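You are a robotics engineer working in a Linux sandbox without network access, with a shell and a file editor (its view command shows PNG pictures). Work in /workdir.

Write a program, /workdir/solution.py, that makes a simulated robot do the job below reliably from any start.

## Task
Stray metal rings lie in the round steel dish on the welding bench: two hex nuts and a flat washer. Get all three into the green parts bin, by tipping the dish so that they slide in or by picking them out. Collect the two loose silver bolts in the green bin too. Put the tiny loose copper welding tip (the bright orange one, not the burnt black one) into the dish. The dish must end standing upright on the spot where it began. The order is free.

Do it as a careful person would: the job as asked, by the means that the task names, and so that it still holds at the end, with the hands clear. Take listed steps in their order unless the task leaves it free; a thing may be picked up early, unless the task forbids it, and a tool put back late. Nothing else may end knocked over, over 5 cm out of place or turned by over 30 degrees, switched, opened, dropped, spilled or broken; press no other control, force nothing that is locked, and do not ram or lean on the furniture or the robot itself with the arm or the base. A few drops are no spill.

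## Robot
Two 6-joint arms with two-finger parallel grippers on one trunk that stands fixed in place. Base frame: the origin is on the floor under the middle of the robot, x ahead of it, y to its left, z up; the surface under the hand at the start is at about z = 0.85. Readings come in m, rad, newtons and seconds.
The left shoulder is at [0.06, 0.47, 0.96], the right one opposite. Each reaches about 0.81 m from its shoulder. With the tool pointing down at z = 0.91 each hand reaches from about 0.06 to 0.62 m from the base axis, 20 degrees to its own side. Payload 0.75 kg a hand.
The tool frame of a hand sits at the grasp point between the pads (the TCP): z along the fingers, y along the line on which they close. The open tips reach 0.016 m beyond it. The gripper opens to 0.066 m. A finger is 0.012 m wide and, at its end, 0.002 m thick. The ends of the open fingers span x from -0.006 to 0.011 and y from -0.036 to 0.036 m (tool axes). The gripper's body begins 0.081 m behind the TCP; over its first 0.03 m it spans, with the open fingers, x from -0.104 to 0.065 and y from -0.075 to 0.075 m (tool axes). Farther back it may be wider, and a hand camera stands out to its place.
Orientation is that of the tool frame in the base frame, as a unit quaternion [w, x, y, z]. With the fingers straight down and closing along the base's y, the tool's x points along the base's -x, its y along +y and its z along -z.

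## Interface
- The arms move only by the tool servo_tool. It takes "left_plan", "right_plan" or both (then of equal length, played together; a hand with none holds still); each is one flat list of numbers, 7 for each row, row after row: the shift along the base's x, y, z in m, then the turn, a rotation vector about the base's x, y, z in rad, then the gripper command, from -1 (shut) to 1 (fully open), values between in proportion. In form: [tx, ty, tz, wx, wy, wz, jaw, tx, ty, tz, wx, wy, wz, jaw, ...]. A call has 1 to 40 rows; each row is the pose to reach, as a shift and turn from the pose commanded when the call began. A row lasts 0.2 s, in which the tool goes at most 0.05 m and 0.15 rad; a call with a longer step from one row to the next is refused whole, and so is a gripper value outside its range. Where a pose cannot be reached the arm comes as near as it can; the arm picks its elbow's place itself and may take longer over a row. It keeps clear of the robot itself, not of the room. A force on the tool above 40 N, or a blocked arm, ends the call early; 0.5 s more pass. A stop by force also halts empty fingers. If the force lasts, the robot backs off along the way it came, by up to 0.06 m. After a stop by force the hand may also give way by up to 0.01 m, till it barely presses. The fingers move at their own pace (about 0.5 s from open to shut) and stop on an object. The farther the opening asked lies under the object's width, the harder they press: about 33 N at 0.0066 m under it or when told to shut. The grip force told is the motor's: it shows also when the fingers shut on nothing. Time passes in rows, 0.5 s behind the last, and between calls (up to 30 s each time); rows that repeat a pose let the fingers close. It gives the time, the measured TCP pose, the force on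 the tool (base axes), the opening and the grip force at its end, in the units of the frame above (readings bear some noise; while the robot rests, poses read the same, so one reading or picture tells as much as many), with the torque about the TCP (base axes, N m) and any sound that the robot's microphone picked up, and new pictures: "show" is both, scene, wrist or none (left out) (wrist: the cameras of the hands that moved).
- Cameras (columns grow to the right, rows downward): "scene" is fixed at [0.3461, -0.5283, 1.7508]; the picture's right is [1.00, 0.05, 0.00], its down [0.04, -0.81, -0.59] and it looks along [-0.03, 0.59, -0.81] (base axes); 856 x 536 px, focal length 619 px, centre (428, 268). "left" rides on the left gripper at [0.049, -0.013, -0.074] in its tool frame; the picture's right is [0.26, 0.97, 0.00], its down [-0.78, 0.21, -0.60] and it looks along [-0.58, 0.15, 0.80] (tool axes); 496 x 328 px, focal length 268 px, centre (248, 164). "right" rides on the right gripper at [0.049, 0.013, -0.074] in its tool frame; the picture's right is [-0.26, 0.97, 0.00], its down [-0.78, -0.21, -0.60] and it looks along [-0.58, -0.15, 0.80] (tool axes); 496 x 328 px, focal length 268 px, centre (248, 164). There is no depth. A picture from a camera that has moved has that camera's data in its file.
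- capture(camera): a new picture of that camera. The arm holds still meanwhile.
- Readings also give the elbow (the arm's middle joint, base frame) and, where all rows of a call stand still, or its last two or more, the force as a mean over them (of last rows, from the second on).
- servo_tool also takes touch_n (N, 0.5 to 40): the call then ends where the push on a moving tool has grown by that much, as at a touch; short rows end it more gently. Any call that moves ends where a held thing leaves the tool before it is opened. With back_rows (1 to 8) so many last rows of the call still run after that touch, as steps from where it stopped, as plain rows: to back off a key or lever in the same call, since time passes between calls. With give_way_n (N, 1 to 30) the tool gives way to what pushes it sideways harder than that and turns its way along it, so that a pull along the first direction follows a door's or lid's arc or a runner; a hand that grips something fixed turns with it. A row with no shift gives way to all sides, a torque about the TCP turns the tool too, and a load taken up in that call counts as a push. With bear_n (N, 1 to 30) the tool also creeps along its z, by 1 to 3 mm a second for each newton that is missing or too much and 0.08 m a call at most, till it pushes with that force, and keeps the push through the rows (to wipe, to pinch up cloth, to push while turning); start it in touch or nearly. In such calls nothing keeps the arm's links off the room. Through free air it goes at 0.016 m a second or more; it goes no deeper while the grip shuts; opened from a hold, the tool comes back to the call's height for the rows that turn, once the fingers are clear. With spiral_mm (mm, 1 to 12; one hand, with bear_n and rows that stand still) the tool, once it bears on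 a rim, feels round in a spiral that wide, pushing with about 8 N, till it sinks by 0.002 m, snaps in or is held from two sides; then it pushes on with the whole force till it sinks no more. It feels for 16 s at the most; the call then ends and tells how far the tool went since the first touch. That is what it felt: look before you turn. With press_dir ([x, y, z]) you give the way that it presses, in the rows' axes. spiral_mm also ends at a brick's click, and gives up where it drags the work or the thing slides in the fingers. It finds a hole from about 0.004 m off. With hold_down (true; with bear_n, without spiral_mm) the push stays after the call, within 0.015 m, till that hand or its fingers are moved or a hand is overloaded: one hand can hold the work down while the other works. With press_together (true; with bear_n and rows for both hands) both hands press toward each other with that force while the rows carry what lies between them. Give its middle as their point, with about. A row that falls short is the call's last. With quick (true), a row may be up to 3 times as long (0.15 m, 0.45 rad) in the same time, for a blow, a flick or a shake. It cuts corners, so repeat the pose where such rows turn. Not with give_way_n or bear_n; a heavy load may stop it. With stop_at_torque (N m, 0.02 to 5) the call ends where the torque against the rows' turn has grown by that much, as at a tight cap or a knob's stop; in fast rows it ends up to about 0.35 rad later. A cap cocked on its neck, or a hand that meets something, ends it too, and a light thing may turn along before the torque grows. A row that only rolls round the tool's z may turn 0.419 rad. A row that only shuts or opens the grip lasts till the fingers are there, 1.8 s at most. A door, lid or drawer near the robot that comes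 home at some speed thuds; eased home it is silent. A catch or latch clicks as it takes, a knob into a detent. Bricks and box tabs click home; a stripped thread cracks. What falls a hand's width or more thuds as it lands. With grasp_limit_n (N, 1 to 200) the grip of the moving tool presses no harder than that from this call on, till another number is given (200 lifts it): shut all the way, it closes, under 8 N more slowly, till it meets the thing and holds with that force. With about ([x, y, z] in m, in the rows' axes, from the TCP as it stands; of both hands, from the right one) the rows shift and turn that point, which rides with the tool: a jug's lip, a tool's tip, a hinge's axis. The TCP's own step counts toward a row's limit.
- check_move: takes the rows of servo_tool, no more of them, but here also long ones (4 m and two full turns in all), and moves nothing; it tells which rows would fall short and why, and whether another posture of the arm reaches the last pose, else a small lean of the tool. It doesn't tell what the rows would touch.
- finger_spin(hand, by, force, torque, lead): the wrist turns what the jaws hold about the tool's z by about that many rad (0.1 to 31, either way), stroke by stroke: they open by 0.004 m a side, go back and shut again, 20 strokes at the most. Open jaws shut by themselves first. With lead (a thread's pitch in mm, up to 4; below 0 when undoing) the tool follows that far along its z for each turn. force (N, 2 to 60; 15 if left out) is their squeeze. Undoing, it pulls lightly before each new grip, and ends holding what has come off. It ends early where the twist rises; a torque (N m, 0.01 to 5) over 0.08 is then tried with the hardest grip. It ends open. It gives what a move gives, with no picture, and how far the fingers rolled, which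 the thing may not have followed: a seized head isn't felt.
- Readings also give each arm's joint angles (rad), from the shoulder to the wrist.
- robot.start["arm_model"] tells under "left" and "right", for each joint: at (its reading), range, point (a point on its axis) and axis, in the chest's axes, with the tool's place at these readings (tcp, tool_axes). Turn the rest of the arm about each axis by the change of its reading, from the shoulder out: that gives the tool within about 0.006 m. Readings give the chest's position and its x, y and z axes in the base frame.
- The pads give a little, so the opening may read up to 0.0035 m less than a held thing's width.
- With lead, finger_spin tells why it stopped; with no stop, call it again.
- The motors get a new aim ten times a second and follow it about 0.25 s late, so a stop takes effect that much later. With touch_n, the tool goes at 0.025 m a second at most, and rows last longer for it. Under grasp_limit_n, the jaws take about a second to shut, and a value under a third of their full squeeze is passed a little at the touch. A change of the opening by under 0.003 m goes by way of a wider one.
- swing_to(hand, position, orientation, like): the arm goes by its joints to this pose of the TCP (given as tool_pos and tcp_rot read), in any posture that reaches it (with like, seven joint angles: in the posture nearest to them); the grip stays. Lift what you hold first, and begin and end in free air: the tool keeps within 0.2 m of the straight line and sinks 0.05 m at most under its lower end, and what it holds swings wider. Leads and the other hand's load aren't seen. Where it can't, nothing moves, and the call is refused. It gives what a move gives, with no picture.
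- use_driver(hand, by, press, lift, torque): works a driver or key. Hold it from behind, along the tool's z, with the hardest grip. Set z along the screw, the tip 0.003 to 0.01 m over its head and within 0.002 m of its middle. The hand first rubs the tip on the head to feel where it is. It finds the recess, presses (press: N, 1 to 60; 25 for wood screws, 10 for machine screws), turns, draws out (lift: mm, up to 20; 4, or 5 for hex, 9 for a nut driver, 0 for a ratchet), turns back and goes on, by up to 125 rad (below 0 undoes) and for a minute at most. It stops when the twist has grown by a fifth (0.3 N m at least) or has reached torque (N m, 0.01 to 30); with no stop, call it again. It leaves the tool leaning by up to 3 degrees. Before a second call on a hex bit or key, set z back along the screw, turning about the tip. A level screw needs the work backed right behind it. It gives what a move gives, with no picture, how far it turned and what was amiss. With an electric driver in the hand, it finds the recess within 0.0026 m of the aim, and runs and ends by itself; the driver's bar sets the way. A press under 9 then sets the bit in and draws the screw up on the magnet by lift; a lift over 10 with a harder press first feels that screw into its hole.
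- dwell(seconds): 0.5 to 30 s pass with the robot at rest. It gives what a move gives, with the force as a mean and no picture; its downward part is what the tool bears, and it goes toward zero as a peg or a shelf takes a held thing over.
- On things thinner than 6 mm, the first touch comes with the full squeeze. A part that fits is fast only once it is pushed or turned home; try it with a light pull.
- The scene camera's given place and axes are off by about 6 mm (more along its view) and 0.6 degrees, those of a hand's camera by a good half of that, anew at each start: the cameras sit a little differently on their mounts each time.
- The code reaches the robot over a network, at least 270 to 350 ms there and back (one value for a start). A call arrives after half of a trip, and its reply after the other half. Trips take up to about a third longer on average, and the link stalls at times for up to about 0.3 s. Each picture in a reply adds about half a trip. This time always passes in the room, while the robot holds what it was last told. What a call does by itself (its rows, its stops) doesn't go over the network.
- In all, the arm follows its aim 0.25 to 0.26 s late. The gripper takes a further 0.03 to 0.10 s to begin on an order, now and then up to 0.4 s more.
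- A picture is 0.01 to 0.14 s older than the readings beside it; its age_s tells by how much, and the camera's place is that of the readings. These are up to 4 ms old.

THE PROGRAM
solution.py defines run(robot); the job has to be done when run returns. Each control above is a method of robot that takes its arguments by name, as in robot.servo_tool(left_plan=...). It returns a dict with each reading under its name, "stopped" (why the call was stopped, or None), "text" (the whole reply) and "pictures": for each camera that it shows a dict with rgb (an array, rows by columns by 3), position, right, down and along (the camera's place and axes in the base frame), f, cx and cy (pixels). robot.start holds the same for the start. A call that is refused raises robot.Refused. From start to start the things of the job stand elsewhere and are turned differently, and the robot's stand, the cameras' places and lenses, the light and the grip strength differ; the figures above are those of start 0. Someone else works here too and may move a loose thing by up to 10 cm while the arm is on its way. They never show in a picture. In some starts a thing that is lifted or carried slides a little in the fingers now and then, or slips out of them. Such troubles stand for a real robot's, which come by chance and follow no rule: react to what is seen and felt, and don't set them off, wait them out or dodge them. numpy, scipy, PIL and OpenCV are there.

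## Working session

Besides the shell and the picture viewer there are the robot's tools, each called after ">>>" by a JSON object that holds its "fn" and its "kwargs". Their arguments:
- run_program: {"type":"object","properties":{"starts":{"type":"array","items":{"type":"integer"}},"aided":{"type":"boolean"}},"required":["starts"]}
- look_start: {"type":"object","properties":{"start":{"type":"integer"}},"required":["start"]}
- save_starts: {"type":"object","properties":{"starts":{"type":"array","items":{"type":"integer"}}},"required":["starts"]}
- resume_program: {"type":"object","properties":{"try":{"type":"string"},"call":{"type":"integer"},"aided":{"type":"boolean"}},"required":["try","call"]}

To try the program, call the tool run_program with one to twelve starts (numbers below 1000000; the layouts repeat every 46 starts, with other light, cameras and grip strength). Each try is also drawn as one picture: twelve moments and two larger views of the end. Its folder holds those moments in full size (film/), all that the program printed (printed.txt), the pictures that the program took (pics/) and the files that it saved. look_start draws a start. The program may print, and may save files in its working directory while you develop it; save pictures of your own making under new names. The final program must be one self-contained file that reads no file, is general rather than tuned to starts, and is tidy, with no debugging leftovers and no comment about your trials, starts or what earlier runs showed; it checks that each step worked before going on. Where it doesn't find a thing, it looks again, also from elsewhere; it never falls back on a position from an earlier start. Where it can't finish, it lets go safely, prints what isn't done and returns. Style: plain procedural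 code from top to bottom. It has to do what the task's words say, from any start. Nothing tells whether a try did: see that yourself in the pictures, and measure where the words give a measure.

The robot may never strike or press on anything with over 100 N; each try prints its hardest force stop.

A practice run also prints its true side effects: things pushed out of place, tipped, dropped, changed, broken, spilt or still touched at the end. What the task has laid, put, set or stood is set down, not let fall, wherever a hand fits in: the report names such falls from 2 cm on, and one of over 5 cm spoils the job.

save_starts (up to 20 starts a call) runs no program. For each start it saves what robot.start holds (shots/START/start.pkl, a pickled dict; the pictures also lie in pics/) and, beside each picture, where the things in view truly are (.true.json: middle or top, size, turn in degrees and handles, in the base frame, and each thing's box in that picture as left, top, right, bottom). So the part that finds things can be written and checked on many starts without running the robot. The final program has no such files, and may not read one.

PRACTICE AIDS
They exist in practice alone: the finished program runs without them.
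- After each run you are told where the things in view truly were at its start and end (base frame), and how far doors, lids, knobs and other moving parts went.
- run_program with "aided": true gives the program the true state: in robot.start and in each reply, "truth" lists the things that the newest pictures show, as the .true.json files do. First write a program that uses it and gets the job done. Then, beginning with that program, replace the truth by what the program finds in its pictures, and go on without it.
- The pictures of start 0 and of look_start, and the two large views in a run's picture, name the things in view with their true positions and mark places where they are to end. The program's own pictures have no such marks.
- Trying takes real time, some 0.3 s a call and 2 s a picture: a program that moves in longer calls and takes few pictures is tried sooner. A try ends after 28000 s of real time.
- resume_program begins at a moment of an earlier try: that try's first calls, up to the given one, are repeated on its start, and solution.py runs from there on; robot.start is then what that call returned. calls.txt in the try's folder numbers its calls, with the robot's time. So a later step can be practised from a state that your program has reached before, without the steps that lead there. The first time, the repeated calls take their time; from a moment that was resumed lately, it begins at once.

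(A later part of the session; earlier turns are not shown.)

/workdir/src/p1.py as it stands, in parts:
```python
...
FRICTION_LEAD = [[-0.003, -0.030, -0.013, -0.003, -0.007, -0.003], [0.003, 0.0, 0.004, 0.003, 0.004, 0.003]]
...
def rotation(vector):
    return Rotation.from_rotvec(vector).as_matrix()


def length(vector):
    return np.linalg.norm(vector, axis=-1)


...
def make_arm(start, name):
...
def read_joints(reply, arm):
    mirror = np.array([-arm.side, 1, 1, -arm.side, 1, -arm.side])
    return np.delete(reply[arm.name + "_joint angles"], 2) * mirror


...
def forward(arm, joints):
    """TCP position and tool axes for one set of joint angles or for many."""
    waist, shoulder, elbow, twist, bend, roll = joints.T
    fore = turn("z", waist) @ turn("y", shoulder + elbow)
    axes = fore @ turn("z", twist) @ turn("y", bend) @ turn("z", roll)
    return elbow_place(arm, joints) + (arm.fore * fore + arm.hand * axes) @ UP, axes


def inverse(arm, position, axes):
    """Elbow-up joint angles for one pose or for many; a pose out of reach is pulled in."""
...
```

```bash
cd /workdir && cut -c1-230 runs/008_start34/notes.txt | head -175
```

```text
[0] travel left [0.23 0.47 1.06] top 0.91 t 0.0
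[1]    move left 1 miss [-1.4 -0.3  2.7] lag [  1. -20.   7.   0. -12.   3.] [1 0 1 0 0 1] [10.2, -1.3, 8.5] 0.0659
[1] travel right [ 0.23 -0.47  1.06] top 0.91 t 5.3
[2]    move right 1 miss [-1.9 -0.7  1.8] lag [ -5. -14.   1.   2.  -5.  -8.] [0 0 1 0 0 0] [8.1, 1.2, 8.2] 0.0659
[3]    !! capture None [('taken', '')]
[3] travel left [0.358 0.082 1.136] top 0.91 t 8.4
[4]    move left 1 miss [-1.7 -0.  -0.7] lag [ -0.   9. -32.  -0.  13.   3.] [0 1 0 0 1 0] [-17.8, 23.5, -19.7] 0.0659
[5] travel left [0.342 0.098 1.118] top 0.91 t 15.3
[7]    move left 1 miss [ 1.9 -0.5 -8.7] lag [ -5. -33.   1.   8.  -8.  -1.] [0 0 1 1 0 1] [9.8, -14.9, 5.8] 0.0659
[8] travel left [0.32  0.084 1.115] top 0.91 t 23.4
[10]    move left 1 miss [-2.7 -1.4  0.1] lag [  1. -32.   0.   4.  -9. -11.] [0 0 1 0 0 0] [4.3, -9.4, 0.2] 0.0659
[11] travel left [0.458 0.142 1.113] top 0.91 t 34.8
[12]    move left 1 miss [ 1.2  1.  -3. ] lag [  3.   2. -21. -11.   5.   4.] [1 1 0 0 1 1] [-30.2, 12.2, -13.7] 0.0659
[13] travel left [0.23 0.47 1.06] top 0.91 t 40.3
[14]    move left 1 miss [0.8 1.6 3.1] lag [ -4. -20.   4.   6.  -2.  -3.] [1 0 1 1 0 1] [10.7, -1.7, 9.3] 0.0659
[14] travel right [ 0.356 -0.077  1.139] top 0.91 t 44.7
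[15]    move right 1 miss [ 0.1  1.4 -4.5] lag [  1. -10. -11.   4.   0.  -0.] [1 1 0 1 1 1] [-15.4, -20.3, -16.0] 0.0659
[16] travel right [ 0.341 -0.088  1.128] top 0.91 t 49.4
[18]    move right 1 miss [ 1.1  2.3 -9.9] lag [  1. -31.  -4.   2.  -3. -10.] [1 0 1 0 0 0] [7.8, 13.3, 6.8] 0.0659
[19] travel right [ 0.39  -0.113  1.129] top 0.91 t 58.0
[22]    move right 1 miss [-0.  -1.2  1.7] lag [ -3.  -4. -15.   2.   5.   3.] [0 1 0 1 1 1] [-8.1, -6.1, -4.1] 0.0659
[23] travel right [0.294 0.007 1.137] top 0.91 t 71.0
[26]    move right 1 miss [ 0.1  1.2 -2.9] lag [  2.  -6. -18.  -7.   8.  -9.] [1 1 0 0 1 0] [-3.2, -24.4, -13.3] 0.0659
[27] calib [np.float32(0.85), np.float32(2.05)] [0.4122 0.0079 3.3338] [ 0.8  0.3  0.   1.2  1.5 -1.5 -0.7  0.1 -0.1  1.7 -0.5 -1.3]
[27] travel right [ 0.23 -0.47  1.06] top 0.91 t 83.8
[29]    move right 1 miss [-1.7 -0.2  2.9] lag [-10. -16.  -3.   9.  -4.  -0.] [0 0 1 1 0 1] [7.0, 1.3, 7.9] 0.0659
[30]    !! capture None [('taken', '')]
[30] travel right [ 0.351 -0.222  0.98 ] top 0.91 t 93.7
[31]    move right 1 miss [0.3 1.7 2.7] lag [  2.  -2. -15.   3.  -1.  -7.] [1 1 0 1 0 0] [-10.1, -8.9, -1.9] 0.0659
[32] PLAN washer [ 0.37  -0.169] right [70. -0. -0.] 0.01 bin [ 0.3832 -0.0124] [-82.  -1.  -3.] 0.001 0.03
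[32] travel right [ 0.371 -0.166  0.94 ] top 0.91 t 98.9
[33]    move right 1 miss [ 0.3 -1.3 -0.8] lag [  2.  -5. -14.   0.   3.  -7.] [1 1 0 0 1 0] [-11.6, -11.6, -3.5] 0.0382
[35]    move right 2 miss [-0.1  1.   0.9] lag [-1. -4. -0.  5. -3. -2.] [1 1 1 1 0 0] [2.4, 2.8, 6.2] 0.0382
[37]    move right 1 miss [-0.7  0.5 -0.6] lag [-2. -5. -2.  2. -1.  5.] [1 1 1 1 0 1] [2.2, 3.8, 5.9] 0.0382
[38]    move right 1 miss [0.3 0.2 2.8] lag [ -2.  -2.   4.   2. -10.   3.] [1 1 1 0 0 1] [3.4, 3.7, 12.7] 0.0378
[39]    move right 1 miss [0.1 0.  5.2] lag [ -2.   3.   5.   2. -16.   3.] [1 1 1 0 0 1] [3.9, 4.9, 17.0] 0.0378
[39] TOUCH washer 0.007 [ 0.1  0.  -1.8]
[41] GAP 0.0223
[41] travel right [ 0.384 -0.015  0.884] top 1.03 t 112.9
[42]    move right 8 miss [  1.2   0.5 -10.2] lag [ -2. -32. -23.   2.  14.   1.] [1 0 0 0 1 1] [-1.2, -1.2, -9.0] 0.0223
[43]    move right 1 miss [ 0.9 -2.5  1.8] lag [  3.   4. -34.   1.  15.   7.] [1 1 0 1 1 1] [-13.3, -19.2, -6.3] 0.0223
[44]    move right 8 miss [-1.9 -0.7 -8.2] lag [  2.  -6. -11.  -3.   5.   0.] [1 1 1 1 0 1] [4.2, 3.7, 6.0] 0.0223
[45]    move right 1 miss [-0.7  1.   1. ] lag [  2. -37.   0.  -2.  -5.  -3.] [1 0 1 0 0 0] [12.9, 17.1, 3.3] 0.0223
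[46] PUT [{'name': 'washer', 'centre': [0.379, -0.013, 0.86], 'size': [0.024, 0.024, 0.003], 'yaw': 116.0, 'tilt': 2, 'foot_top_z': [0.858, 0.862]}]
[47] PLAN nut [ 0.394 -0.209] right [-23.   1.   0.] 0.03 bin [ 0.3947 -0.014 ] [-79.  -1.  -0.] 0.003 0.04
[47] travel right [ 0.397 -0.211  0.94 ] top 1.03 t 127.4
[48]    move right 8 miss [-0.5  2.3 -1.4] lag [  0. -46. -14.  -1.   7.   1.] [1 0 0 0 1 0] [3.1, 4.0, -4.8] 0.0346
[49]    move right 1 miss [ 1.5 -2.4  6.8] lag [ -2. -39.   2.  -3.  -7.  -8.] [0 0 1 0 0 0] [14.0, 11.8, 6.3] 0.0335
[50]    move right 5 miss [1.6 0.  0.1] lag [ 1. -8.  5. -0. -5. -4.] [1 1 1 0 0 0] [3.5, 2.7, 6.5] 0.0335
[52]    move right 2 miss [ 0.  -0.5  0.3] lag [ 0. -4.  0.  0. -0. -3.] [1 1 1 1 0 0] [3.0, 2.0, 6.0] 0.0335
[54]    move right 1 miss [-0.8 -0.2  0.3] lag [ 0. -3. -1. -1. -3. -2.] [1 1 1 1 0 0] [1.4, 2.9, 6.0] 0.0335
[55]    move right 1 miss [-0.   0.2  2.8] lag [  0.   1.   4.  -2. -12.  -0.] [1 1 1 1 0 0] [5.1, 5.6, 16.3] 0.0335
[56]    move right 1 miss [0.4 1.  5.5] lag [  0.   6.   7.  -4. -15.  -0.] [1 1 1 1 0 0] [4.7, 3.9, 20.2] 0.0342
[56] TOUCH nut 0.007 [ 0.4  1.  -1.5]
[58] GAP 0.0155
[58] travel right [ 0.395 -0.017  0.885] top 1.03 t 147.3
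[59]    move right 8 miss [-1.7 -0.5  0.2] lag [  0. -37. -16.  -4.   2.   2.] [1 0 0 1 1 0] [-1.5, -0.2, -8.7] 0.0155
[60]    move right 1 miss [-0.1  0.1 -3.4] lag [  2.   2. -36.  -5.  16.   5.] [1 1 0 0 1 1] [-14.3, -21.6, -8.1] 0.0151
[61]    move right 8 miss [-0.4 -0.9 -4.9] lag [ 1. -7. -1. -2. -4.  2.] [1 1 1 0 0 1] [4.2, 5.4, 5.7] 0.0151
[62]    move right 1 miss [ 0.1 -0.2 -2.8] lag [ 1. -9. -7.  0.  3. -1.] [1 1 1 0 0 1] [3.0, 5.5, 4.3] 0.0151
[63] PUT [{'name': 'nut', 'centre': [0.393, -0.019, 0.861], 'size': [0.019, 0.016, 0.008], 'yaw': -137.0, 'tilt': 2, 'foot_top_z': [0.856, 0.865]}, {'name': 'nut', 'centre': [0.348, -0.207, 0.868], 'size': [0.019, 0.016, 0.008], '
[64] PLAN nut [ 0.346 -0.209] right [43.  0. -0.] 0.03 bin [0.3393 0.0175] [101.  -8.   3.] 0.002 0.06
[64] travel right [ 0.348 -0.207  0.94 ] top 1.015 t 159.9
[65]    move right 8 miss [0.9 0.8 1.5] lag [  1. -49.  -8.  -1.   2.   0.] [1 0 0 0 1 1] [5.9, 7.8, -3.2] 0.0274
[66]    move right 1 miss [ 1.2 -1.3  5.2] lag [ -0. -37.   1.   1.  -3.   0.] [0 0 1 1 0 0] [11.2, 12.4, 5.4] 0.0331
[67]    move right 4 miss [ 1.2 -1.3  0.6] lag [ 3. -4.  0.  3. -1. -0.] [0 1 1 1 0 0] [1.6, 0.6, 5.9] 0.0331
[69]    move right 2 miss [ 0.3 -0.9 -0.4] lag [ 6. -5. -1.  2. -1.  2.] [0 1 1 1 0 0] [3.3, 1.6, 6.9] 0.0331
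[71]    move right 1 miss [-0.4  0.6  1. ] lag [ 4. -3.  0.  2. -3.  5.] [0 1 1 1 0 0] [2.2, 2.1, 7.0] 0.0331
[72]    move right 1 miss [-0.9  0.1  2.2] lag [  3.   2.   2.   1. -11.   5.] [0 1 1 1 0 0] [4.5, 2.5, 18.8] 0.0331
[73]    move right 1 miss [-0.5  0.3  5.5] lag [  3.   9.   3.   2. -15.   3.] [0 1 1 1 0 0] [-0.6, -1.0, 20.8] 0.0331
[73] TOUCH nut 0.007 [-0.5  0.3 -1.5]
[75] GAP 0.0155
[75] travel right [0.34  0.019 0.884] top 1.015 t 180.9
[76]    move right 7 miss [-1.8  0.6 -1.2] lag [  1. -36. -13.  -1.   3.   1.] [0 0 0 1 1 0] [-1.3, -0.3, -8.9] 0.0155
[77]    move right 1 miss [ 1.1 -0.6 -4. ] lag [ -0.  -4. -23.  10.   9.  -6.] [1 1 0 1 1 0] [-16.2, -26.0, -12.0] 0.0151
[78]    move right 7 miss [-1.8 -0.4 -4.2] lag [-1. -8. -8.  4.  1. -2.] [1 1 1 1 0 0] [2.9, 5.0, 5.5] 0.0151
[79]    move right 1 miss [-0.4  0.5  0.2] lag [ -1. -10.  -3.  -2.  -3.  -3.] [1 1 1 0 0 0] [1.2, 1.3, 4.4] 0.0151
[80] PUT [{'name': 'nut', 'centre': [0.393, -0.019, 0.86], 'size': [0.019, 0.016, 0.008], 'yaw': -137.0, 'tilt': 12, 'foot_top_z': [0.854, 0.866]}, {'name': 'nut', 'centre': [0.335, 0.021, 0.863], 'size': [0.019, 0.016, 0.008], 'y
[81] PLAN bolt [0.379 0.218] left [-115.    1.    0.] 0.01 bin [0.4141 0.0123] [96.  1. -1.] 0.002 0.08
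[81] travel right [ 0.23 -0.47  1.06] top 0.985 t 193.0
[82]    move right 6 miss [0.7 0.  1.5] lag [ -2.  -7. -18.   5.   8.   5.] [1 1 0 0 1 1] [-16.8, -26.7, -9.8] 0.0274
[83]    move right 1 miss [-2.1  1.8  4.7] lag [ -1. -14.  -5.  -2.  -1.   1.] [0 0 1 0 0 1] [7.6, 1.2, 8.1] 0.0659
[83] travel left [0.377 0.215 0.926] top 0.91 t 201.9
[84]    move left 1 miss [ 0.1 -0.3  1.4] lag [ -2.   4. -19.  -4.  -4.   6.] [0 1 0 0 0 1] [-11.6, 11.2, -1.0] 0.0382
[86]    move left 2 miss [-0.8  1.6 -1.9] lag [-2.  0.  2.  1. -8.  3.] [0 1 1 1 0 1] [2.3, -2.0, 6.7] 0.0382
[87] SETBACK the bolt is not where it was
[87] PLAN bolt [0.397 0.159] left [68. 11. -0.] 0.03 bin [0.4283 0.0234] [98.  1. -9.] 0.006 0.08
[87] travel left [0.402 0.173 0.925] top 0.91 t 209.6
[88]    move left 2 miss [-0.6  0.5 -6.2] lag [ -1. -37. -17.  -2.   2.   2.] [0 0 0 1 1 1] [-0.3, 0.6, -10.5] 0.0382
[90]    move left 1 miss [-1.8 -3.  -0.1] lag [  2.   0. -17.  -1.   5.  -8.] [1 1 0 0 1 0] [-15.9, 10.5, -3.3] 0.0382
[92]    move left 2 miss [ 1.2  1.4 -1. ] lag [-4. -2.  2. -3. -8. -0.] [0 1 1 0 0 1] [2.5, -0.2, 6.3] 0.0382
[94]    move left 1 miss [-0.4  0.1  0.2] lag [-3. -1.  1. -3. -8.  0.] [0 1 1 0 0 1] [3.6, -1.9, 6.4] 0.0382
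[95]    move left 1 miss [ 0.5 -0.4  2.4] lag [ -3.   1.   7.  -5. -15.   0.] [0 1 1 0 0 1] [4.6, -1.8, 12.0] 0.0382
[96]    move left 1 miss [ 0.8 -0.9  5.4] lag [ -3.   6.  10.  -4. -20.  -1.] [0 1 1 0 0 1] [6.6, -2.4, 18.0] 0.0389
[96] TOUCH bolt 0.007 [ 0.8 -0.9 -1.6]
[98] GAP 0.0083
[98] travel left [0.427 0.025 0.889] top 1.015 t 230.5
[99]    move left 8 miss [-1.  -0.2 -1.2] lag [ -0. -40. -16.  -5.   1.  -1.] [0 0 0 1 1 0] [-0.2, 1.2, -9.3] 0.0083
[100]    move left 1 miss [-1.4 -1.8 -2.4] lag [ -0.  -6. -15.   6.   1.   3.] [0 1 0 1 1 0] [-20.3, 27.1, -13.1] 0.0083
[101]    move left 7 miss [ 0.7  0.4 -4.4] lag [ -0. -11.  -4.   1.  -0.  -5.] [0 1 1 1 0 0] [7.2, -9.1, 5.8] 0.0083
[102]    move left 1 miss [-0.1  0.1  2.8] lag [ -0. -10.   5.  -3. -11.  -0.] [0 1 1 0 0 0] [1.3, -2.3, 5.4] 0.0083
[103] PUT [{'name': 'bolt', 'centre': [0.423, 0.023, 0.875], 'size': [0.058, 0.02, 0.017], 'yaw': -81.0, 'tilt': 14, 'foot_top_z': [0.86, 0.891]}, {'name': 'bolt', 'centre': [0.383, 0.374, 0.859], 'size': [0.058, 0.02, 0.017], 'ya
[104] PLAN bolt [0.383 0.374] left [14. -0. -0.] 0.0 bin [ 0.3856 -0.0144] [-83.  -3.   1.] 0.008 0.08
[104] travel left [0.386 0.375 0.926] top 1.015 t 241.8
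[105]    move left 7 miss [ 0.6 -1.4 -2.4] lag [ -0. -58.  13.  -2. -12.  -0.] [0 0 0 0 1 1] [21.2, -29.9, 9.0] 0.0202
[106]    move left 1 miss [ 1.3 -2.9 -3.6] lag [ 25. -39. -39. -29.  59.  30.] [1 0 1 0 0 1] [16.9, -6.5, 4.4] 0.0382
[107]    move left 5 miss [ 7.1  0.2 -1.1] lag [ 17. -16. -29. -25.  59.  21.] [1 1 1 0 0 1] [1.9, -1.5, 8.0] 0.0382
[109]    move left 2 miss [ 6.9 -2.  -0.8] lag [ 11. -22. -24. -22.  57.  18.] [0 1 1 1 0 0] [3.4, -0.2, 7.8] 0.0382
[111]    move left 1 miss [ 6.9 -1.7  0.5] lag [ 15. -24. -20. -24.  57.  26.] [1 1 1 0 0 1] [2.7, -1.9, 7.9] 0.0382
[112]    move left 1 miss [ 6.  -1.5  2.4] lag [ 15. -20. -16. -25.  50.  33.] [1 1 1 0 0 1] [1.5, -1.2, 17.8] 0.0385
[113]    move left 1 miss [ 7.  -2.1  5.5] lag [ 17.  -6. -23. -28.  21.  45.] [1 1 1 0 1 1] [-9.9, 0.8, 35.9] 0.04
[113] TOUCH bolt 0.007 [ 7.  -2.1 -1.5]
[115]    !! servo_tool stopped in row 1 (left hand): the force on the tool passed its limit at 54 N (the readings are from after the stop); the commanded pose is now the measured one [('stopped in row 1 (left hand)', 'the force on
[115] SETBACK stopped in row 1 (left hand): the force on the tool passed its limit at 54 N (the readings are from after the stop); the commanded pose is now the measured one
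[116] PLAN bolt [0.383 0.374] left [14. -0. -0.] 0.0 bin [ 0.3856 -0.0144] [-83.  -3.   1.] 0.008 0.08
[116] travel left [0.386 0.375 0.926] top 0.91 t 262.6
[117]    move left 3 miss [-4.7 -4.4 -7.4] lag [ 10. -38. -18.  19.  24.  16.] [1 0 0 0 1 1] [-0.1, -0.1, -11.5] 0.0302
[118]    move left 1 miss [-1.5 -5.1  0.7] lag [  7. -33. -22.  14.  29.  19.] [0 0 0 1 1 1] [0.4, 1.3, -11.0] 0.0382
[120]    move left 2 miss [ 4.4 -2.2 12.1] lag [ 8.  1. -6. 25. 21. 13.] [1 1 1 1 0 0] [2.5, -1.0, 7.7] 0.0382
[122]    move left 2 miss [-0.3  0.2 -0.2] lag [ 9. -1. -4. 21. 16. 12.] [0 1 1 1 0 0] [3.0, -1.6, 7.1] 0.0382
[123]    move left 1 miss [ 0.5 -0.5  2.2] lag [ 8.  2.  1. 23.  7. 10.] [0 1 1 0 0 0] [1.5, -1.2, 14.4] 0.0378
[124]    move left 1 miss [ 0.7 -1.2  5.2] lag [10. 10.  2. 24.  4. 12.] [0 1 1 1 0 0] [4.1, -0.9, 23.6] 0.0374
[124] TOUCH bolt 0.007 [ 0.7 -1.2 -1.8]
[126] GAP 0.0086
[126] travel left [ 0.386 -0.017  0.89 ] top 1.03 t 277.4
[127]    move left 9 miss [-1.1  0.7 -0.8] lag [  9. -34. -23.  20.  25.  20.] [0 0 0 1 1 0] [1.2, -0.2, -10.5] 0.0086
[128]    move left 1 miss [ 6.8  0.8 -1.7] lag [ -5. -98. 156.  26. -84.  23.] [0 1 0 0 1 1] [-13.6, 21.5, -7.8] 0.0086
[129]    move left 7 miss [ 0.1 -3.3 -3.8] lag [  -3. -100.  110.   21.  -60.   14.] [0 1 1 1 0 1] [17.4, -26.4, 3.0] 0.0086
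[130]    move left 1 miss [ 3.8 -6.8  0.8] lag [ -2. -68. 107.  23. -61.  11.] [0 0 1 1 0 0] [13.1, -21.9, 13.1] 0.0086
[131] PUT [{'name': 'bolt', 'centre': [0.434, 0.024, 0.862], 'size': [0.058, 0.02, 0.017], 'yaw': -89.0, 'tilt': 60, 'foot_top_z': [0.849, 0.876]}, {'name': 'bolt', 'centre': [0.385, -0.024, 0.874], 'size': [0.058, 0.02, 0.017], '
[132] PLAN tip [ 0.555 -0.14 ] right [102.  -8.  -2.] 0.02 dish [ 0.372  -0.1853] [23. -8. -2.] 0.0 0.0
[132] travel left [0.23 0.47 1.06] top 0.985 t 290.4
[133]    move left 6 miss [  5.1  -8.1 -19.3] lag [  -3. -122.  127.   22.  -59.   16.] [0 0 0 1 1 0] [16.6, -26.4, 3.0] 0.0205
[133] SETBACK the left arm is held back
[133] PLAN tip [ 0.555 -0.14 ] right [102.  -8.  -2.] 0.02 dish [ 0.372  -0.1853] [23. -8. -2.] 0.0 0.0
[133] travel left [0.23 0.47 1.06] top 0.985 t 294.8
[134]    move left 2 miss [  3.4  -5.1 -25. ] lag [  -3. -112.  104.   21.  -49.   20.] [0 0 1 1 1 0] [21.1, -32.4, 5.8] 0.0205
[134] SETBACK the left arm is held back
[134] PLAN tip [ 0.555 -0.14 ] right [102.  -8.  -2.] 0.02 dish [ 0.372  -0.1853] [23. -8. -2.] 0.0 0.0
[134] travel left [0.23 0.47 1.06] top 0.985 t 298.3
[135]    move left 2 miss [  2.9  -4.  -20. ] lag [  -3. -106.  109.   20.  -59.   20.] [0 0 1 1 1 0] [-5.9, 10.6, -8.6] 0.0205
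[135] SETBACK the left arm is held back
[135] PLAN tip [ 0.555 -0.14 ] right [102.  -8.  -2.] 0.02 dish [ 0.372  -0.1853] [23. -8. -2.] 0.0 0.0
[135] travel left [0.23 0.47 1.06] top 1.0 t 301.9
[136]    move left 2 miss [  2.7  -6.  -25.6] lag [  -1. -116.  109.   21.  -54.   20.] [0 0 1 1 1 0] [16.1, -25.1, 2.3] 0.0205
[136] SETBACK the left arm is held back
[136] PLAN tip [ 0.555 -0.14 ] right [102.  -8.  -2.] 0.02 dish [ 0.372  -0.1853] [23. -8. -2.] 0.0 0.0
[136] travel left [0.23 0.47 1.06] top 1.0 t 305.6
[137]    move left 2 miss [  3.4  -5.1 -20.2] lag [  -3. -111.  116.   21.  -60.   20.] [0 0 1 1 1 0] [0.9, 0.3, -6.0] 0.0205
[137] SETBACK the left arm is held back
[137] PLAN tip [ 0.555 -0.14 ] right [102.  -8.  -2.] 0.02 dish [ 0.372  -0.1853] [23. -8. -2.] 0.0 0.0
[137] travel left [0.23 0.47 1.06] top 1.0 t 309.7
[138]    move left 2 miss [  3.6  -5.4 -24.3] lag [  -3. -109.   97.   21.  -46.   20.] [0 0 1 1 1 0] [17.3, -28.5, 4.4] 0.0205
[138] SETBACK the left arm is held back
[138] travel left [0.23 0.47 1.06] top 1.015 t 313.5
[139]    move left 3 miss [  4.   -6.4 -25.7] lag [  -3. -125.  121.   22.  -60.   20.] [0 0 1 1 1 0] [7.7, -11.3, -3.9] 0.0205
[139] Traceback (most recent call last):
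  File "solution.py", line 872, in run
    try: _run(_Rec(robot))
         ~~~~^^^^^^^^^^^^^
  File "solution.py", line 847, in run
    notice(job, look_at(job, job.arms[1], np.r_[job.dish, BENCH + DISH_FLOOR[1]], 0.2))
                ~~~~~~~^^^^^^^^^^^^^^^^^^^^^^^^^^^^^^^^^^^^^^^^^^^^^^^^^^^^^^^^^^^^^^^
  File "solution.py", line 750, in look_at
    park(job, other_arm(job, arm))
    ~~~~^^^^^^^^^^^^^^^^^^^^^^^^^^
  File "solution.py", line 733, in park
    travel(job, arm, arm.shoulder + PARK, DOWN, OPEN)
    ~~~~~~^^^^^^^^^^^^^^^^^^^^^^^^^^^^^^^^^^^^^^^^^^^
  File "solution.py", line 724, in travel
    move(job, arm, up)
    ~~~~^^^^^^^^^^^^^^
  File "solution.py", line 686, in move
    raise Setback(f"the {arm.name} arm is held back")
<run_path>.Setback: the left arm is held back
```

```bash
cd /workdir && cat > tmp/a.py <<'E'
import pickle,sys
exec(open('src/p1.py').read()+open('src/p2.py').read())
np.set_printoptions(suppress=True,precision=3,linewidth=200)
L=pickle.load(open(sys.argv[1]+'/log.pkl','rb'));h=sys.argv[2]
a=make_arm(L[0][2],h);p,R=forward(a,a.aim)
for i,(n,k,r) in enumerate(L):
    if h+'_plan' in k:
        P=np.array(k[h+'_plan']).reshape(-1,7)
        ps=p+P[:,:3];Rs=rotation(P[:,3:6])@R;p,R=ps[-1],Rs[-1]
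        Q=inverse(a,ps,Rs)
        q=read_joints(r,a)
        if r['stopped']: p,R=forward(a,q+np.mean(FRICTION_LEAD,axis=0))
        pr,Rr=forward(a,q)
        if int(sys.argv[3])<=i<=int(sys.argv[4]): print(i,len(P),'dt',round(r['time']-L[i-1][2].get('time',0),1),np.round((pr-p)*1e3,1),np.round(Rotation.from_matrix(R.T@Rr).as_rotvec()*1e3),'cmd',Q[-1],'read',q,'span',length(ps-a.hand*Rs[:,:,2]-a.shoulder).max().round(4))
for i in map(int,sys.argv[5:]): print(L[i][2]['text'])
E
python3 tmp/a.py runs/008_start34 left 98 134 106 128
```

```text
98 3 dt 1.9 [-1.5  1.4  4.4] [-10.  -1.   1.] cmd [-0.675  0.442  1.644 -0.245  0.968 -1.701] read [-0.674  0.435  1.639 -0.244  0.99  -1.702] span 0.454
99 10 dt 2.9 [  0.4   1.2 -23.6] [-51. -19. -11.] cmd [-0.677  0.253  1.321 -0.213  1.432 -1.807] read [-0.677  0.293  1.337 -0.208  1.431 -1.806] span 0.5126
100 6 dt 2.0 [-1.4  0.4 -7.8] [-14. -13.  -0.] cmd [-0.941  0.766  0.541  0.107  1.702 -2.585] read [-0.941  0.78   0.539  0.101  1.709 -2.587] span 0.5978
101 8 dt 2.5 [-1.   1.3 -7.5] [ -8. -12.   7.] cmd [-0.941  0.818  0.851  0.118  1.347 -2.628] read [-0.941  0.829  0.855  0.117  1.347 -2.623] span 0.5977
102 2 dt 1.2 [-0.6  1.9 -4.6] [ -6. -16.   1.] cmd [-0.941  0.821  0.872  0.11   1.322 -2.641] read [-0.941  0.831  0.867  0.113  1.333 -2.641] span 0.5717
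103 1 dt 1.0 [-0.6  1.9 -4.6] [ -6. -16.   1.] cmd [-0.941  0.821  0.872  0.11   1.322 -2.641] read [-0.941  0.831  0.867  0.113  1.333 -2.641] span 0.5717
104 3 dt 1.7 [-1.4  0.8 -5.9] [-10. -10.  -0.] cmd [-0.941  0.821  0.872  0.11   1.322 -2.641] read [-0.941  0.831  0.871  0.106  1.326 -2.641] span 0.5717
105 9 dt 4.0 [  1.9  -1.9 -29.3] [-28. -50.   4.] cmd [-0.941  0.728  0.541  0.101  1.703 -2.593] read [-0.941  0.794  0.513  0.103  1.723 -2.592] span 0.5977
106 12 dt 3.7 [  3.9  -4.3 -24.7] [-32.   4.   0.] cmd [-0.296 -0.119  1.783 -0.022  1.382 -0.501] read [-0.321 -0.08   1.822  0.007  1.323 -0.531] span 0.591
107 6 dt 2.1 [  1.4  -1.6 -13.2] [-13. -23.   6.] cmd [-0.273  0.017  1.962 -0.049  1.115 -0.471] read [-0.29   0.033  1.991 -0.024  1.056 -0.492] span 0.4204
108 1 dt 1.0 [  0.6  -1.4 -15.2] [-16. -17.   6.] cmd [-0.273  0.017  1.962 -0.049  1.115 -0.471] read [-0.29   0.037  1.993 -0.024  1.056 -0.492] span 0.3846
109 3 dt 1.5 [  1.4  -0.4 -13.6] [-10. -18.   5.] cmd [-0.298  0.071  2.022 -0.019  0.999 -0.506] read [-0.309  0.093  2.046  0.003  0.942 -0.524] span 0.379
110 1 dt 1.0 [  1.5  -0.5 -13.6] [-10. -19.   5.] cmd [-0.298  0.071  2.022 -0.019  0.999 -0.506] read [-0.309  0.093  2.046  0.003  0.941 -0.524] span 0.3704
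111 2 dt 1.5 [  1.6  -1.9 -13. ] [-11. -20.   3.] cmd [-0.282  0.093  2.048 -0.045  0.949 -0.48 ] read [-0.297  0.117  2.068 -0.021  0.892 -0.506] span 0.3641
112 2 dt 1.2 [  1.6  -1.8 -10.5] [-10. -22.  -3.] cmd [-0.283  0.12   2.07  -0.044  0.902 -0.475] read [-0.298  0.14   2.086 -0.019  0.852 -0.508] span 0.3589
113 2 dt 1.2 [-5.5 -0.3 -7.8] [-22.  -2. -10.] cmd [-0.283  0.127  2.073 -0.044  0.852 -0.475] read [-0.3    0.133  2.096 -0.016  0.831 -0.52 ] span 0.358
114 1 dt 1.0 [-5.1 -0.4 -7.8] [-21.  -4. -12.] cmd [-0.283  0.127  2.073 -0.044  0.852 -0.475] read [-0.3    0.133  2.096 -0.016  0.829 -0.522] span 0.358
115 3 dt 1.2 [-3.2  0.9 -6.4] [-10.  18.   0.] cmd [-0.283  0.127  2.073 -0.044  0.852 -0.475] read [-0.281  0.133  2.094  0.024  0.864 -0.511] span 0.358
116 3 dt 1.4 [-3.  -4.8 -6.3] [ 14.  13. -13.] cmd [-0.281  0.118  2.089  0.024  0.862 -0.511] read [-0.286  0.129  2.1   -0.     0.845 -0.513] span 0.354
117 4 dt 3.1 [ -4.8  -5.5 -17.6] [ -2.  35. -18.] cmd [-0.271  0.004  2.047 -0.026  0.984 -0.483] read [-0.281  0.042  2.065 -0.045  0.96  -0.499] span 0.3643
118 2 dt 1.2 [ -3.2  -4.1 -17.1] [ -2.  28. -20.] cmd [-0.288 -0.01   1.975 -0.042  1.111 -0.485] read [-0.295  0.023  1.997 -0.056  1.082 -0.504] span 0.3815
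119 1 dt 1.0 [ -3.   -4.1 -16.6] [ -2.  28. -20.] cmd [-0.288 -0.01   1.975 -0.042  1.111 -0.485] read [-0.295  0.023  1.995 -0.056  1.084 -0.504] span 0.3815
120 3 dt 1.6 [-0.1 -7.  -1. ] [ 26.  -3. -19.] cmd [-0.297  0.071  2.02  -0.006  1.002 -0.493] read [-0.305  0.07   2.026 -0.031  0.981 -0.506] span 0.3765
121 1 dt 1.0 [-0.2 -7.  -1.7] [ 25.  -2. -19.] cmd [-0.297  0.071  2.02  -0.006  1.002 -0.493] read [-0.305  0.072  2.026 -0.031  0.981 -0.506] span 0.371
122 3 dt 1.6 [-0.5 -6.6 -1.3] [ 20.  -1. -17.] cmd [-0.3    0.125  2.054  0.004  0.945 -0.498] read [-0.309  0.126  2.058 -0.017  0.929 -0.51 ] span 0.3694
123 2 dt 1.3 [ 0.1 -6.5  1. ] [ 20.   0. -16.] cmd [-0.299  0.152  2.073 -0.001  0.894 -0.498] read [-0.307  0.15   2.072 -0.024  0.887 -0.508] span 0.358
124 2 dt 1.2 [ 0.2 -7.6  4. ] [ 24.  -5. -17.] cmd [-0.299  0.158  2.077  0.001  0.884 -0.498] read [-0.309  0.148  2.075 -0.023  0.88  -0.51 ] span 0.3572
125 1 dt 1.0 [-0.1 -7.5  3.9] [ 25.  -5. -17.] cmd [-0.299  0.158  2.077  0.001  0.884 -0.498] read [-0.309  0.147  2.077 -0.023  0.878 -0.51 ] span 0.3572
126 3 dt 1.8 [ 0.3 -6.5  3.4] [ 24.  -8. -18.] cmd [-0.299  0.158  2.077  0.001  0.884 -0.498] read [-0.307  0.147  2.079 -0.021  0.874 -0.51 ] span 0.3572
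127 10 dt 2.8 [  0.3  -7.2 -18.6] [  1.  38. -15.] cmd [-0.298 -0.093  1.714  0.001  1.454 -0.498] read [-0.307 -0.059  1.737 -0.019  1.429 -0.518] span 0.4396
128 14 dt 3.8 [ 1.1 -5.8 -8.9] [ 34.  10. -21.] cmd [-0.986  0.747  0.541 -0.004  1.763  0.515] read [-0.981  0.857  0.361 -0.03   1.859  0.492] span 0.5981
129 8 dt 2.4 [ -0.6  -4.1 -25.6] [ 43.  34. -18.] cmd [-1.     0.874  0.674 -0.003  1.481  0.52 ] read [-0.997  0.974  0.564 -0.024  1.541  0.506] span 0.5971
130 2 dt 1.2 [ 0.1 -6.2 -7.3] [ 31.   9. -16.] cmd [-0.997  0.878  0.751 -0.001  1.386  0.517] read [-0.995  0.946  0.644 -0.024  1.447  0.506] span 0.5827
131 1 dt 1.0 [ 0.7 -6.8 -7.3] [ 28.   6. -16.] cmd [-0.997  0.878  0.751 -0.001  1.386  0.517] read [-0.995  0.946  0.644 -0.023  1.443  0.506] span 0.5827
132 3 dt 1.8 [ 0.3 -6.1 -8.5] [ 30.   9. -16.] cmd [-0.997  0.878  0.751 -0.001  1.386  0.517] read [-0.995  0.946  0.648 -0.023  1.443  0.506] span 0.5827
133 7 dt 4.4 [  1.6  -7.8 -32.5] [ 46.  37. -16.] cmd [-0.998  0.796  0.563 -0.002  1.636  0.526] read [-0.995  0.918  0.436 -0.024  1.695  0.51 ] span 0.5957
134 3 dt 3.5 [  1.2  -6.9 -32.8] [ 46.  39. -21.] cmd [-0.998  0.789  0.58  -0.003  1.654  0.53 ] read [-0.995  0.901  0.476 -0.024  1.703  0.51 ] span 0.5948
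time: 249.5
left_tool_pos: [0.389, 0.3621, 1.0133]
left_tcp_rot: [0.037, -0.104, 0.994, -0.013]
left_wrist_force: [16.9, -6.5, 4.4]
left_moment: [0.21, 0.4, 0.05]
left_finger_gap: 0.0382
left_grip_force: 0.1
left_joint angles: [0.321, -0.08, 0.0, 1.822, -0.007, 1.323, 0.531]
left_elbow: [0.0941, 0.459, 1.264]
right_tool_pos: [0.2248, -0.4727, 1.064]
right_tcp_rot: [0.011, 0.009, 1.0, -0.011]
right_wrist_force: [-0.5, 1.1, -0.2]
right_moment: [-0.05, 0.04, -0.02]
right_finger_gap: 0.0659
right_grip_force: 0.0
right_joint angles: [0.012, -0.665, 0.0, 2.133, -0.024, 1.651, 0.028]
right_elbow: [-0.078, -0.472, 1.233]
left joints allow a turn about the tool's z of: [3.491, -2.443]
chest position: [0.0001, -0.0001, 0.9599]
chest axes: [[1.0, 0.0, 0.0], [0.0, 1.0, 0.0], [0.0, 0.0, 1.0]]
time: 284.0
left_tool_pos: [0.367, 0.0015, 1.0161]
left_tcp_rot: [0.029, 0.674, 0.737, -0.022]
left_wrist_force: [-13.6, 21.5, -7.8]
left_moment: [-0.38, -0.18, 0.01]
left_finger_gap: 0.0086
left_grip_force: 31.0
left_joint angles: [0.981, 0.857, 0.0, 0.361, 0.03, 1.859, -0.492]
left_elbow: [0.2079, 0.2489, 1.1121]
right_tool_pos: [0.2249, -0.4727, 1.0639]
right_tcp_rot: [0.011, 0.01, 1.0, -0.011]
right_wrist_force: [-0.7, 0.3, 0.2]
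right_moment: [0.0, -0.03, -0.01]
right_finger_gap: 0.0659
right_grip_force: 0.1
right_joint angles: [0.01, -0.663, 0.0, 2.133, -0.023, 1.651, 0.026]
right_elbow: [-0.078, -0.472, 1.233]
left joints allow a turn about the tool's z of: [2.443, -3.491]
chest position: [-0.0001, 0.0001, 0.9598]
chest axes: [[1.0, 0.0, 0.0], [0.0, 1.0, 0.0], [0.0, 0.0, 1.0]]
stops so far: 1, the hardest at 54 N
```

```bash
cd /workdir && python3 - <<'E'
import pickle,numpy as np
for d in('007_start34','008_start34'):
    L=pickle.load(open(f'runs/{d}/log.pkl','rb'));last=None
    for i,(n,k,r) in enumerate(L):
        for t in r.get('truth',[]):
            if 'dish' in t['name'] and 'size' in t and r['pictures']:
                v=(t['centre'],t['yaw'],t['tilt'])
                if v!=last: print(d,i,v);last=v
out=[]
for i,(n,k,r) in enumerate(L):
    for h in('left','right'):
        if h+'_plan' in k:
            F=np.linalg.norm(r[h+'_wrist_force']);rows=len(k[h+'_plan'])//7
            ex=r['time']-L[i-1][2].get('time',r['time'])-rows*.2
            if F>22 or ex>1.6: out.append(f"{i}{h[0]} el{r[h+'_joint angles'][3]:.2f} F{F:.0f} ex{ex:.1f}")
print(' | '.join(out));print(L[105][2]['text'][-300:]);print(L[105][1])
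E
```

```text
007_start34 0 ([0.37, -0.189, 0.871], -90.0, 0)
007_start34 32 ([0.37, -0.188, 0.871], -90.0, 0)
007_start34 37 ([0.371, -0.189, 0.871], -91.0, 0)
007_start34 83 ([0.371, -0.188, 0.871], -90.0, 0)
007_start34 97 ([0.371, -0.188, 0.871], -91.0, 0)
007_start34 100 ([0.371, -0.188, 0.871], -90.0, 0)
008_start34 0 ([0.37, -0.189, 0.871], -90.0, 0)
008_start34 63 ([0.371, -0.185, 0.871], -87.0, 0)
008_start34 74 ([0.372, -0.185, 0.871], -87.0, 0)
1l el2.12 F13 ex2.5 | 4l el0.57 F35 ex-2.8 | 5l el0.56 F34 ex0.8 | 6l el1.65 F18 ex1.6 | 9l el1.71 F19 ex1.6 | 12l el0.53 F35 ex1.3 | 13l el0.52 F34 ex0.8 | 14l el2.12 F14 ex1.6 | 15r el0.54 F30 ex0.9 | 16r el0.54 F30 ex0.8 | 17r el1.50 F18 ex1.7 | 24r el1.05 F23 ex1.6 | 25r el0.55 F29 ex0.8 | 26r el0.55 F28 ex0.8 | 27r el0.55 F25 ex0.8 | 28r el2.05 F11 ex4.5 | 33r el1.56 F17 ex2.8 | 43r el0.55 F24 ex0.8 | 47r el0.79 F25 ex1.2 | 48r el0.52 F7 ex3.2 | 60r el0.56 F27 ex0.8 | 64r el0.80 F1 ex1.6 | 65r el0.52 F10 ex2.7 | 77r el0.55 F33 ex0.9 | 82r el0.58 F33 ex2.9 | 88l el1.74 F11 ex3.2 | 100l el0.54 F36 ex0.8 | 105l el0.51 F38 ex2.2 | 113l el2.10 F37 ex0.8 | 114l el2.10 F38 ex0.8 | 117l el2.06 F12 ex2.3 | 124l el2.08 F24 ex0.8 | 125l el2.08 F24 ex0.8 | 128l el0.36 F27 ex1.0 | 129l el0.56 F32 ex0.8 | 130l el0.64 F29 ex0.8 | 131l el0.64 F28 ex0.8 | 133l el0.44 F31 ex3.0 | 134l el0.48 F39 ex2.9 | 135l el0.47 F15 ex3.0 | 136l el0.47 F30 ex3.1 | 137l el0.46 F6 ex3.5 | 138l el0.48 F34 ex3.2
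9
right_grip_force: 0.1
right_joint angles: [0.012, -0.665, 0.0, 2.133, -0.024, 1.651, 0.028]
right_elbow: [-0.078, -0.472, 1.233]
left joints allow a turn about the tool's z of: [5.585, -0.349]
chest position: [0.0001, -0.0001, 0.9599]
chest axes: [[1.0, 0.0, 0.0], [0.0, 1.0, 0.0], [0.0, 0.0, 1.0]]
{'left_plan': [0.0005716785054560303, -0.0020011258549323396, 0.020708198969793812, -0.017830502885450943, -0.008724237598796364, -0.00012020406376830643, -0.3848484848484849, 0.0006110951695001976, -0.0033238828098619, 0.04147601988298488, -0.035728316985893634, -0.0173537373422806, -0.0005627074113047205, -0.3848484848484849, -4.802557255423334e-05, -0.002434618673754163, 0.060955236007107394, -0.03564316368273287, -0.017496057022013123, -0.001980275848987891, -0.3848484848484849, -0.0007068060852941094, -0.001514722021675352, 0.08041775126834272, -0.03549044945934183, -0.017731357802234247, -0.003541933699770693, -0.3848484848484849, -0.0010435065611708594, -0.0009920498049917903, 0.08302660868331446, -0.011967067791556502, -0.0010540999091162317, -0.005219878169211613, -0.3848484848484849, -0.002557006018556407, 0.001182565096616739, 0.10164565526448066, -0.01167787336563794, -0.0014722663408924341, -0.006837017937878706, -0.3848484848484849, -0.0075815275151147055, 0.008134419370908835, 0.13470418844751286, -0.03478520329107194, -0.018754942760065084, -0.007605507444639023, -0.3848484848484849, -0.012134723336832243, 0.014445133628374518, 0.15039451964344752, -0.03462405135982532, -0.0189835498751324, -0.00827002035911602, -0.3848484848484849, -0.012134723336832243, 0.014445133628374518, 0.15039451964344752, -0.03462405135982532, -0.0189835498751324, -0.00827002035911602, -0.3848484848484849]}
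```

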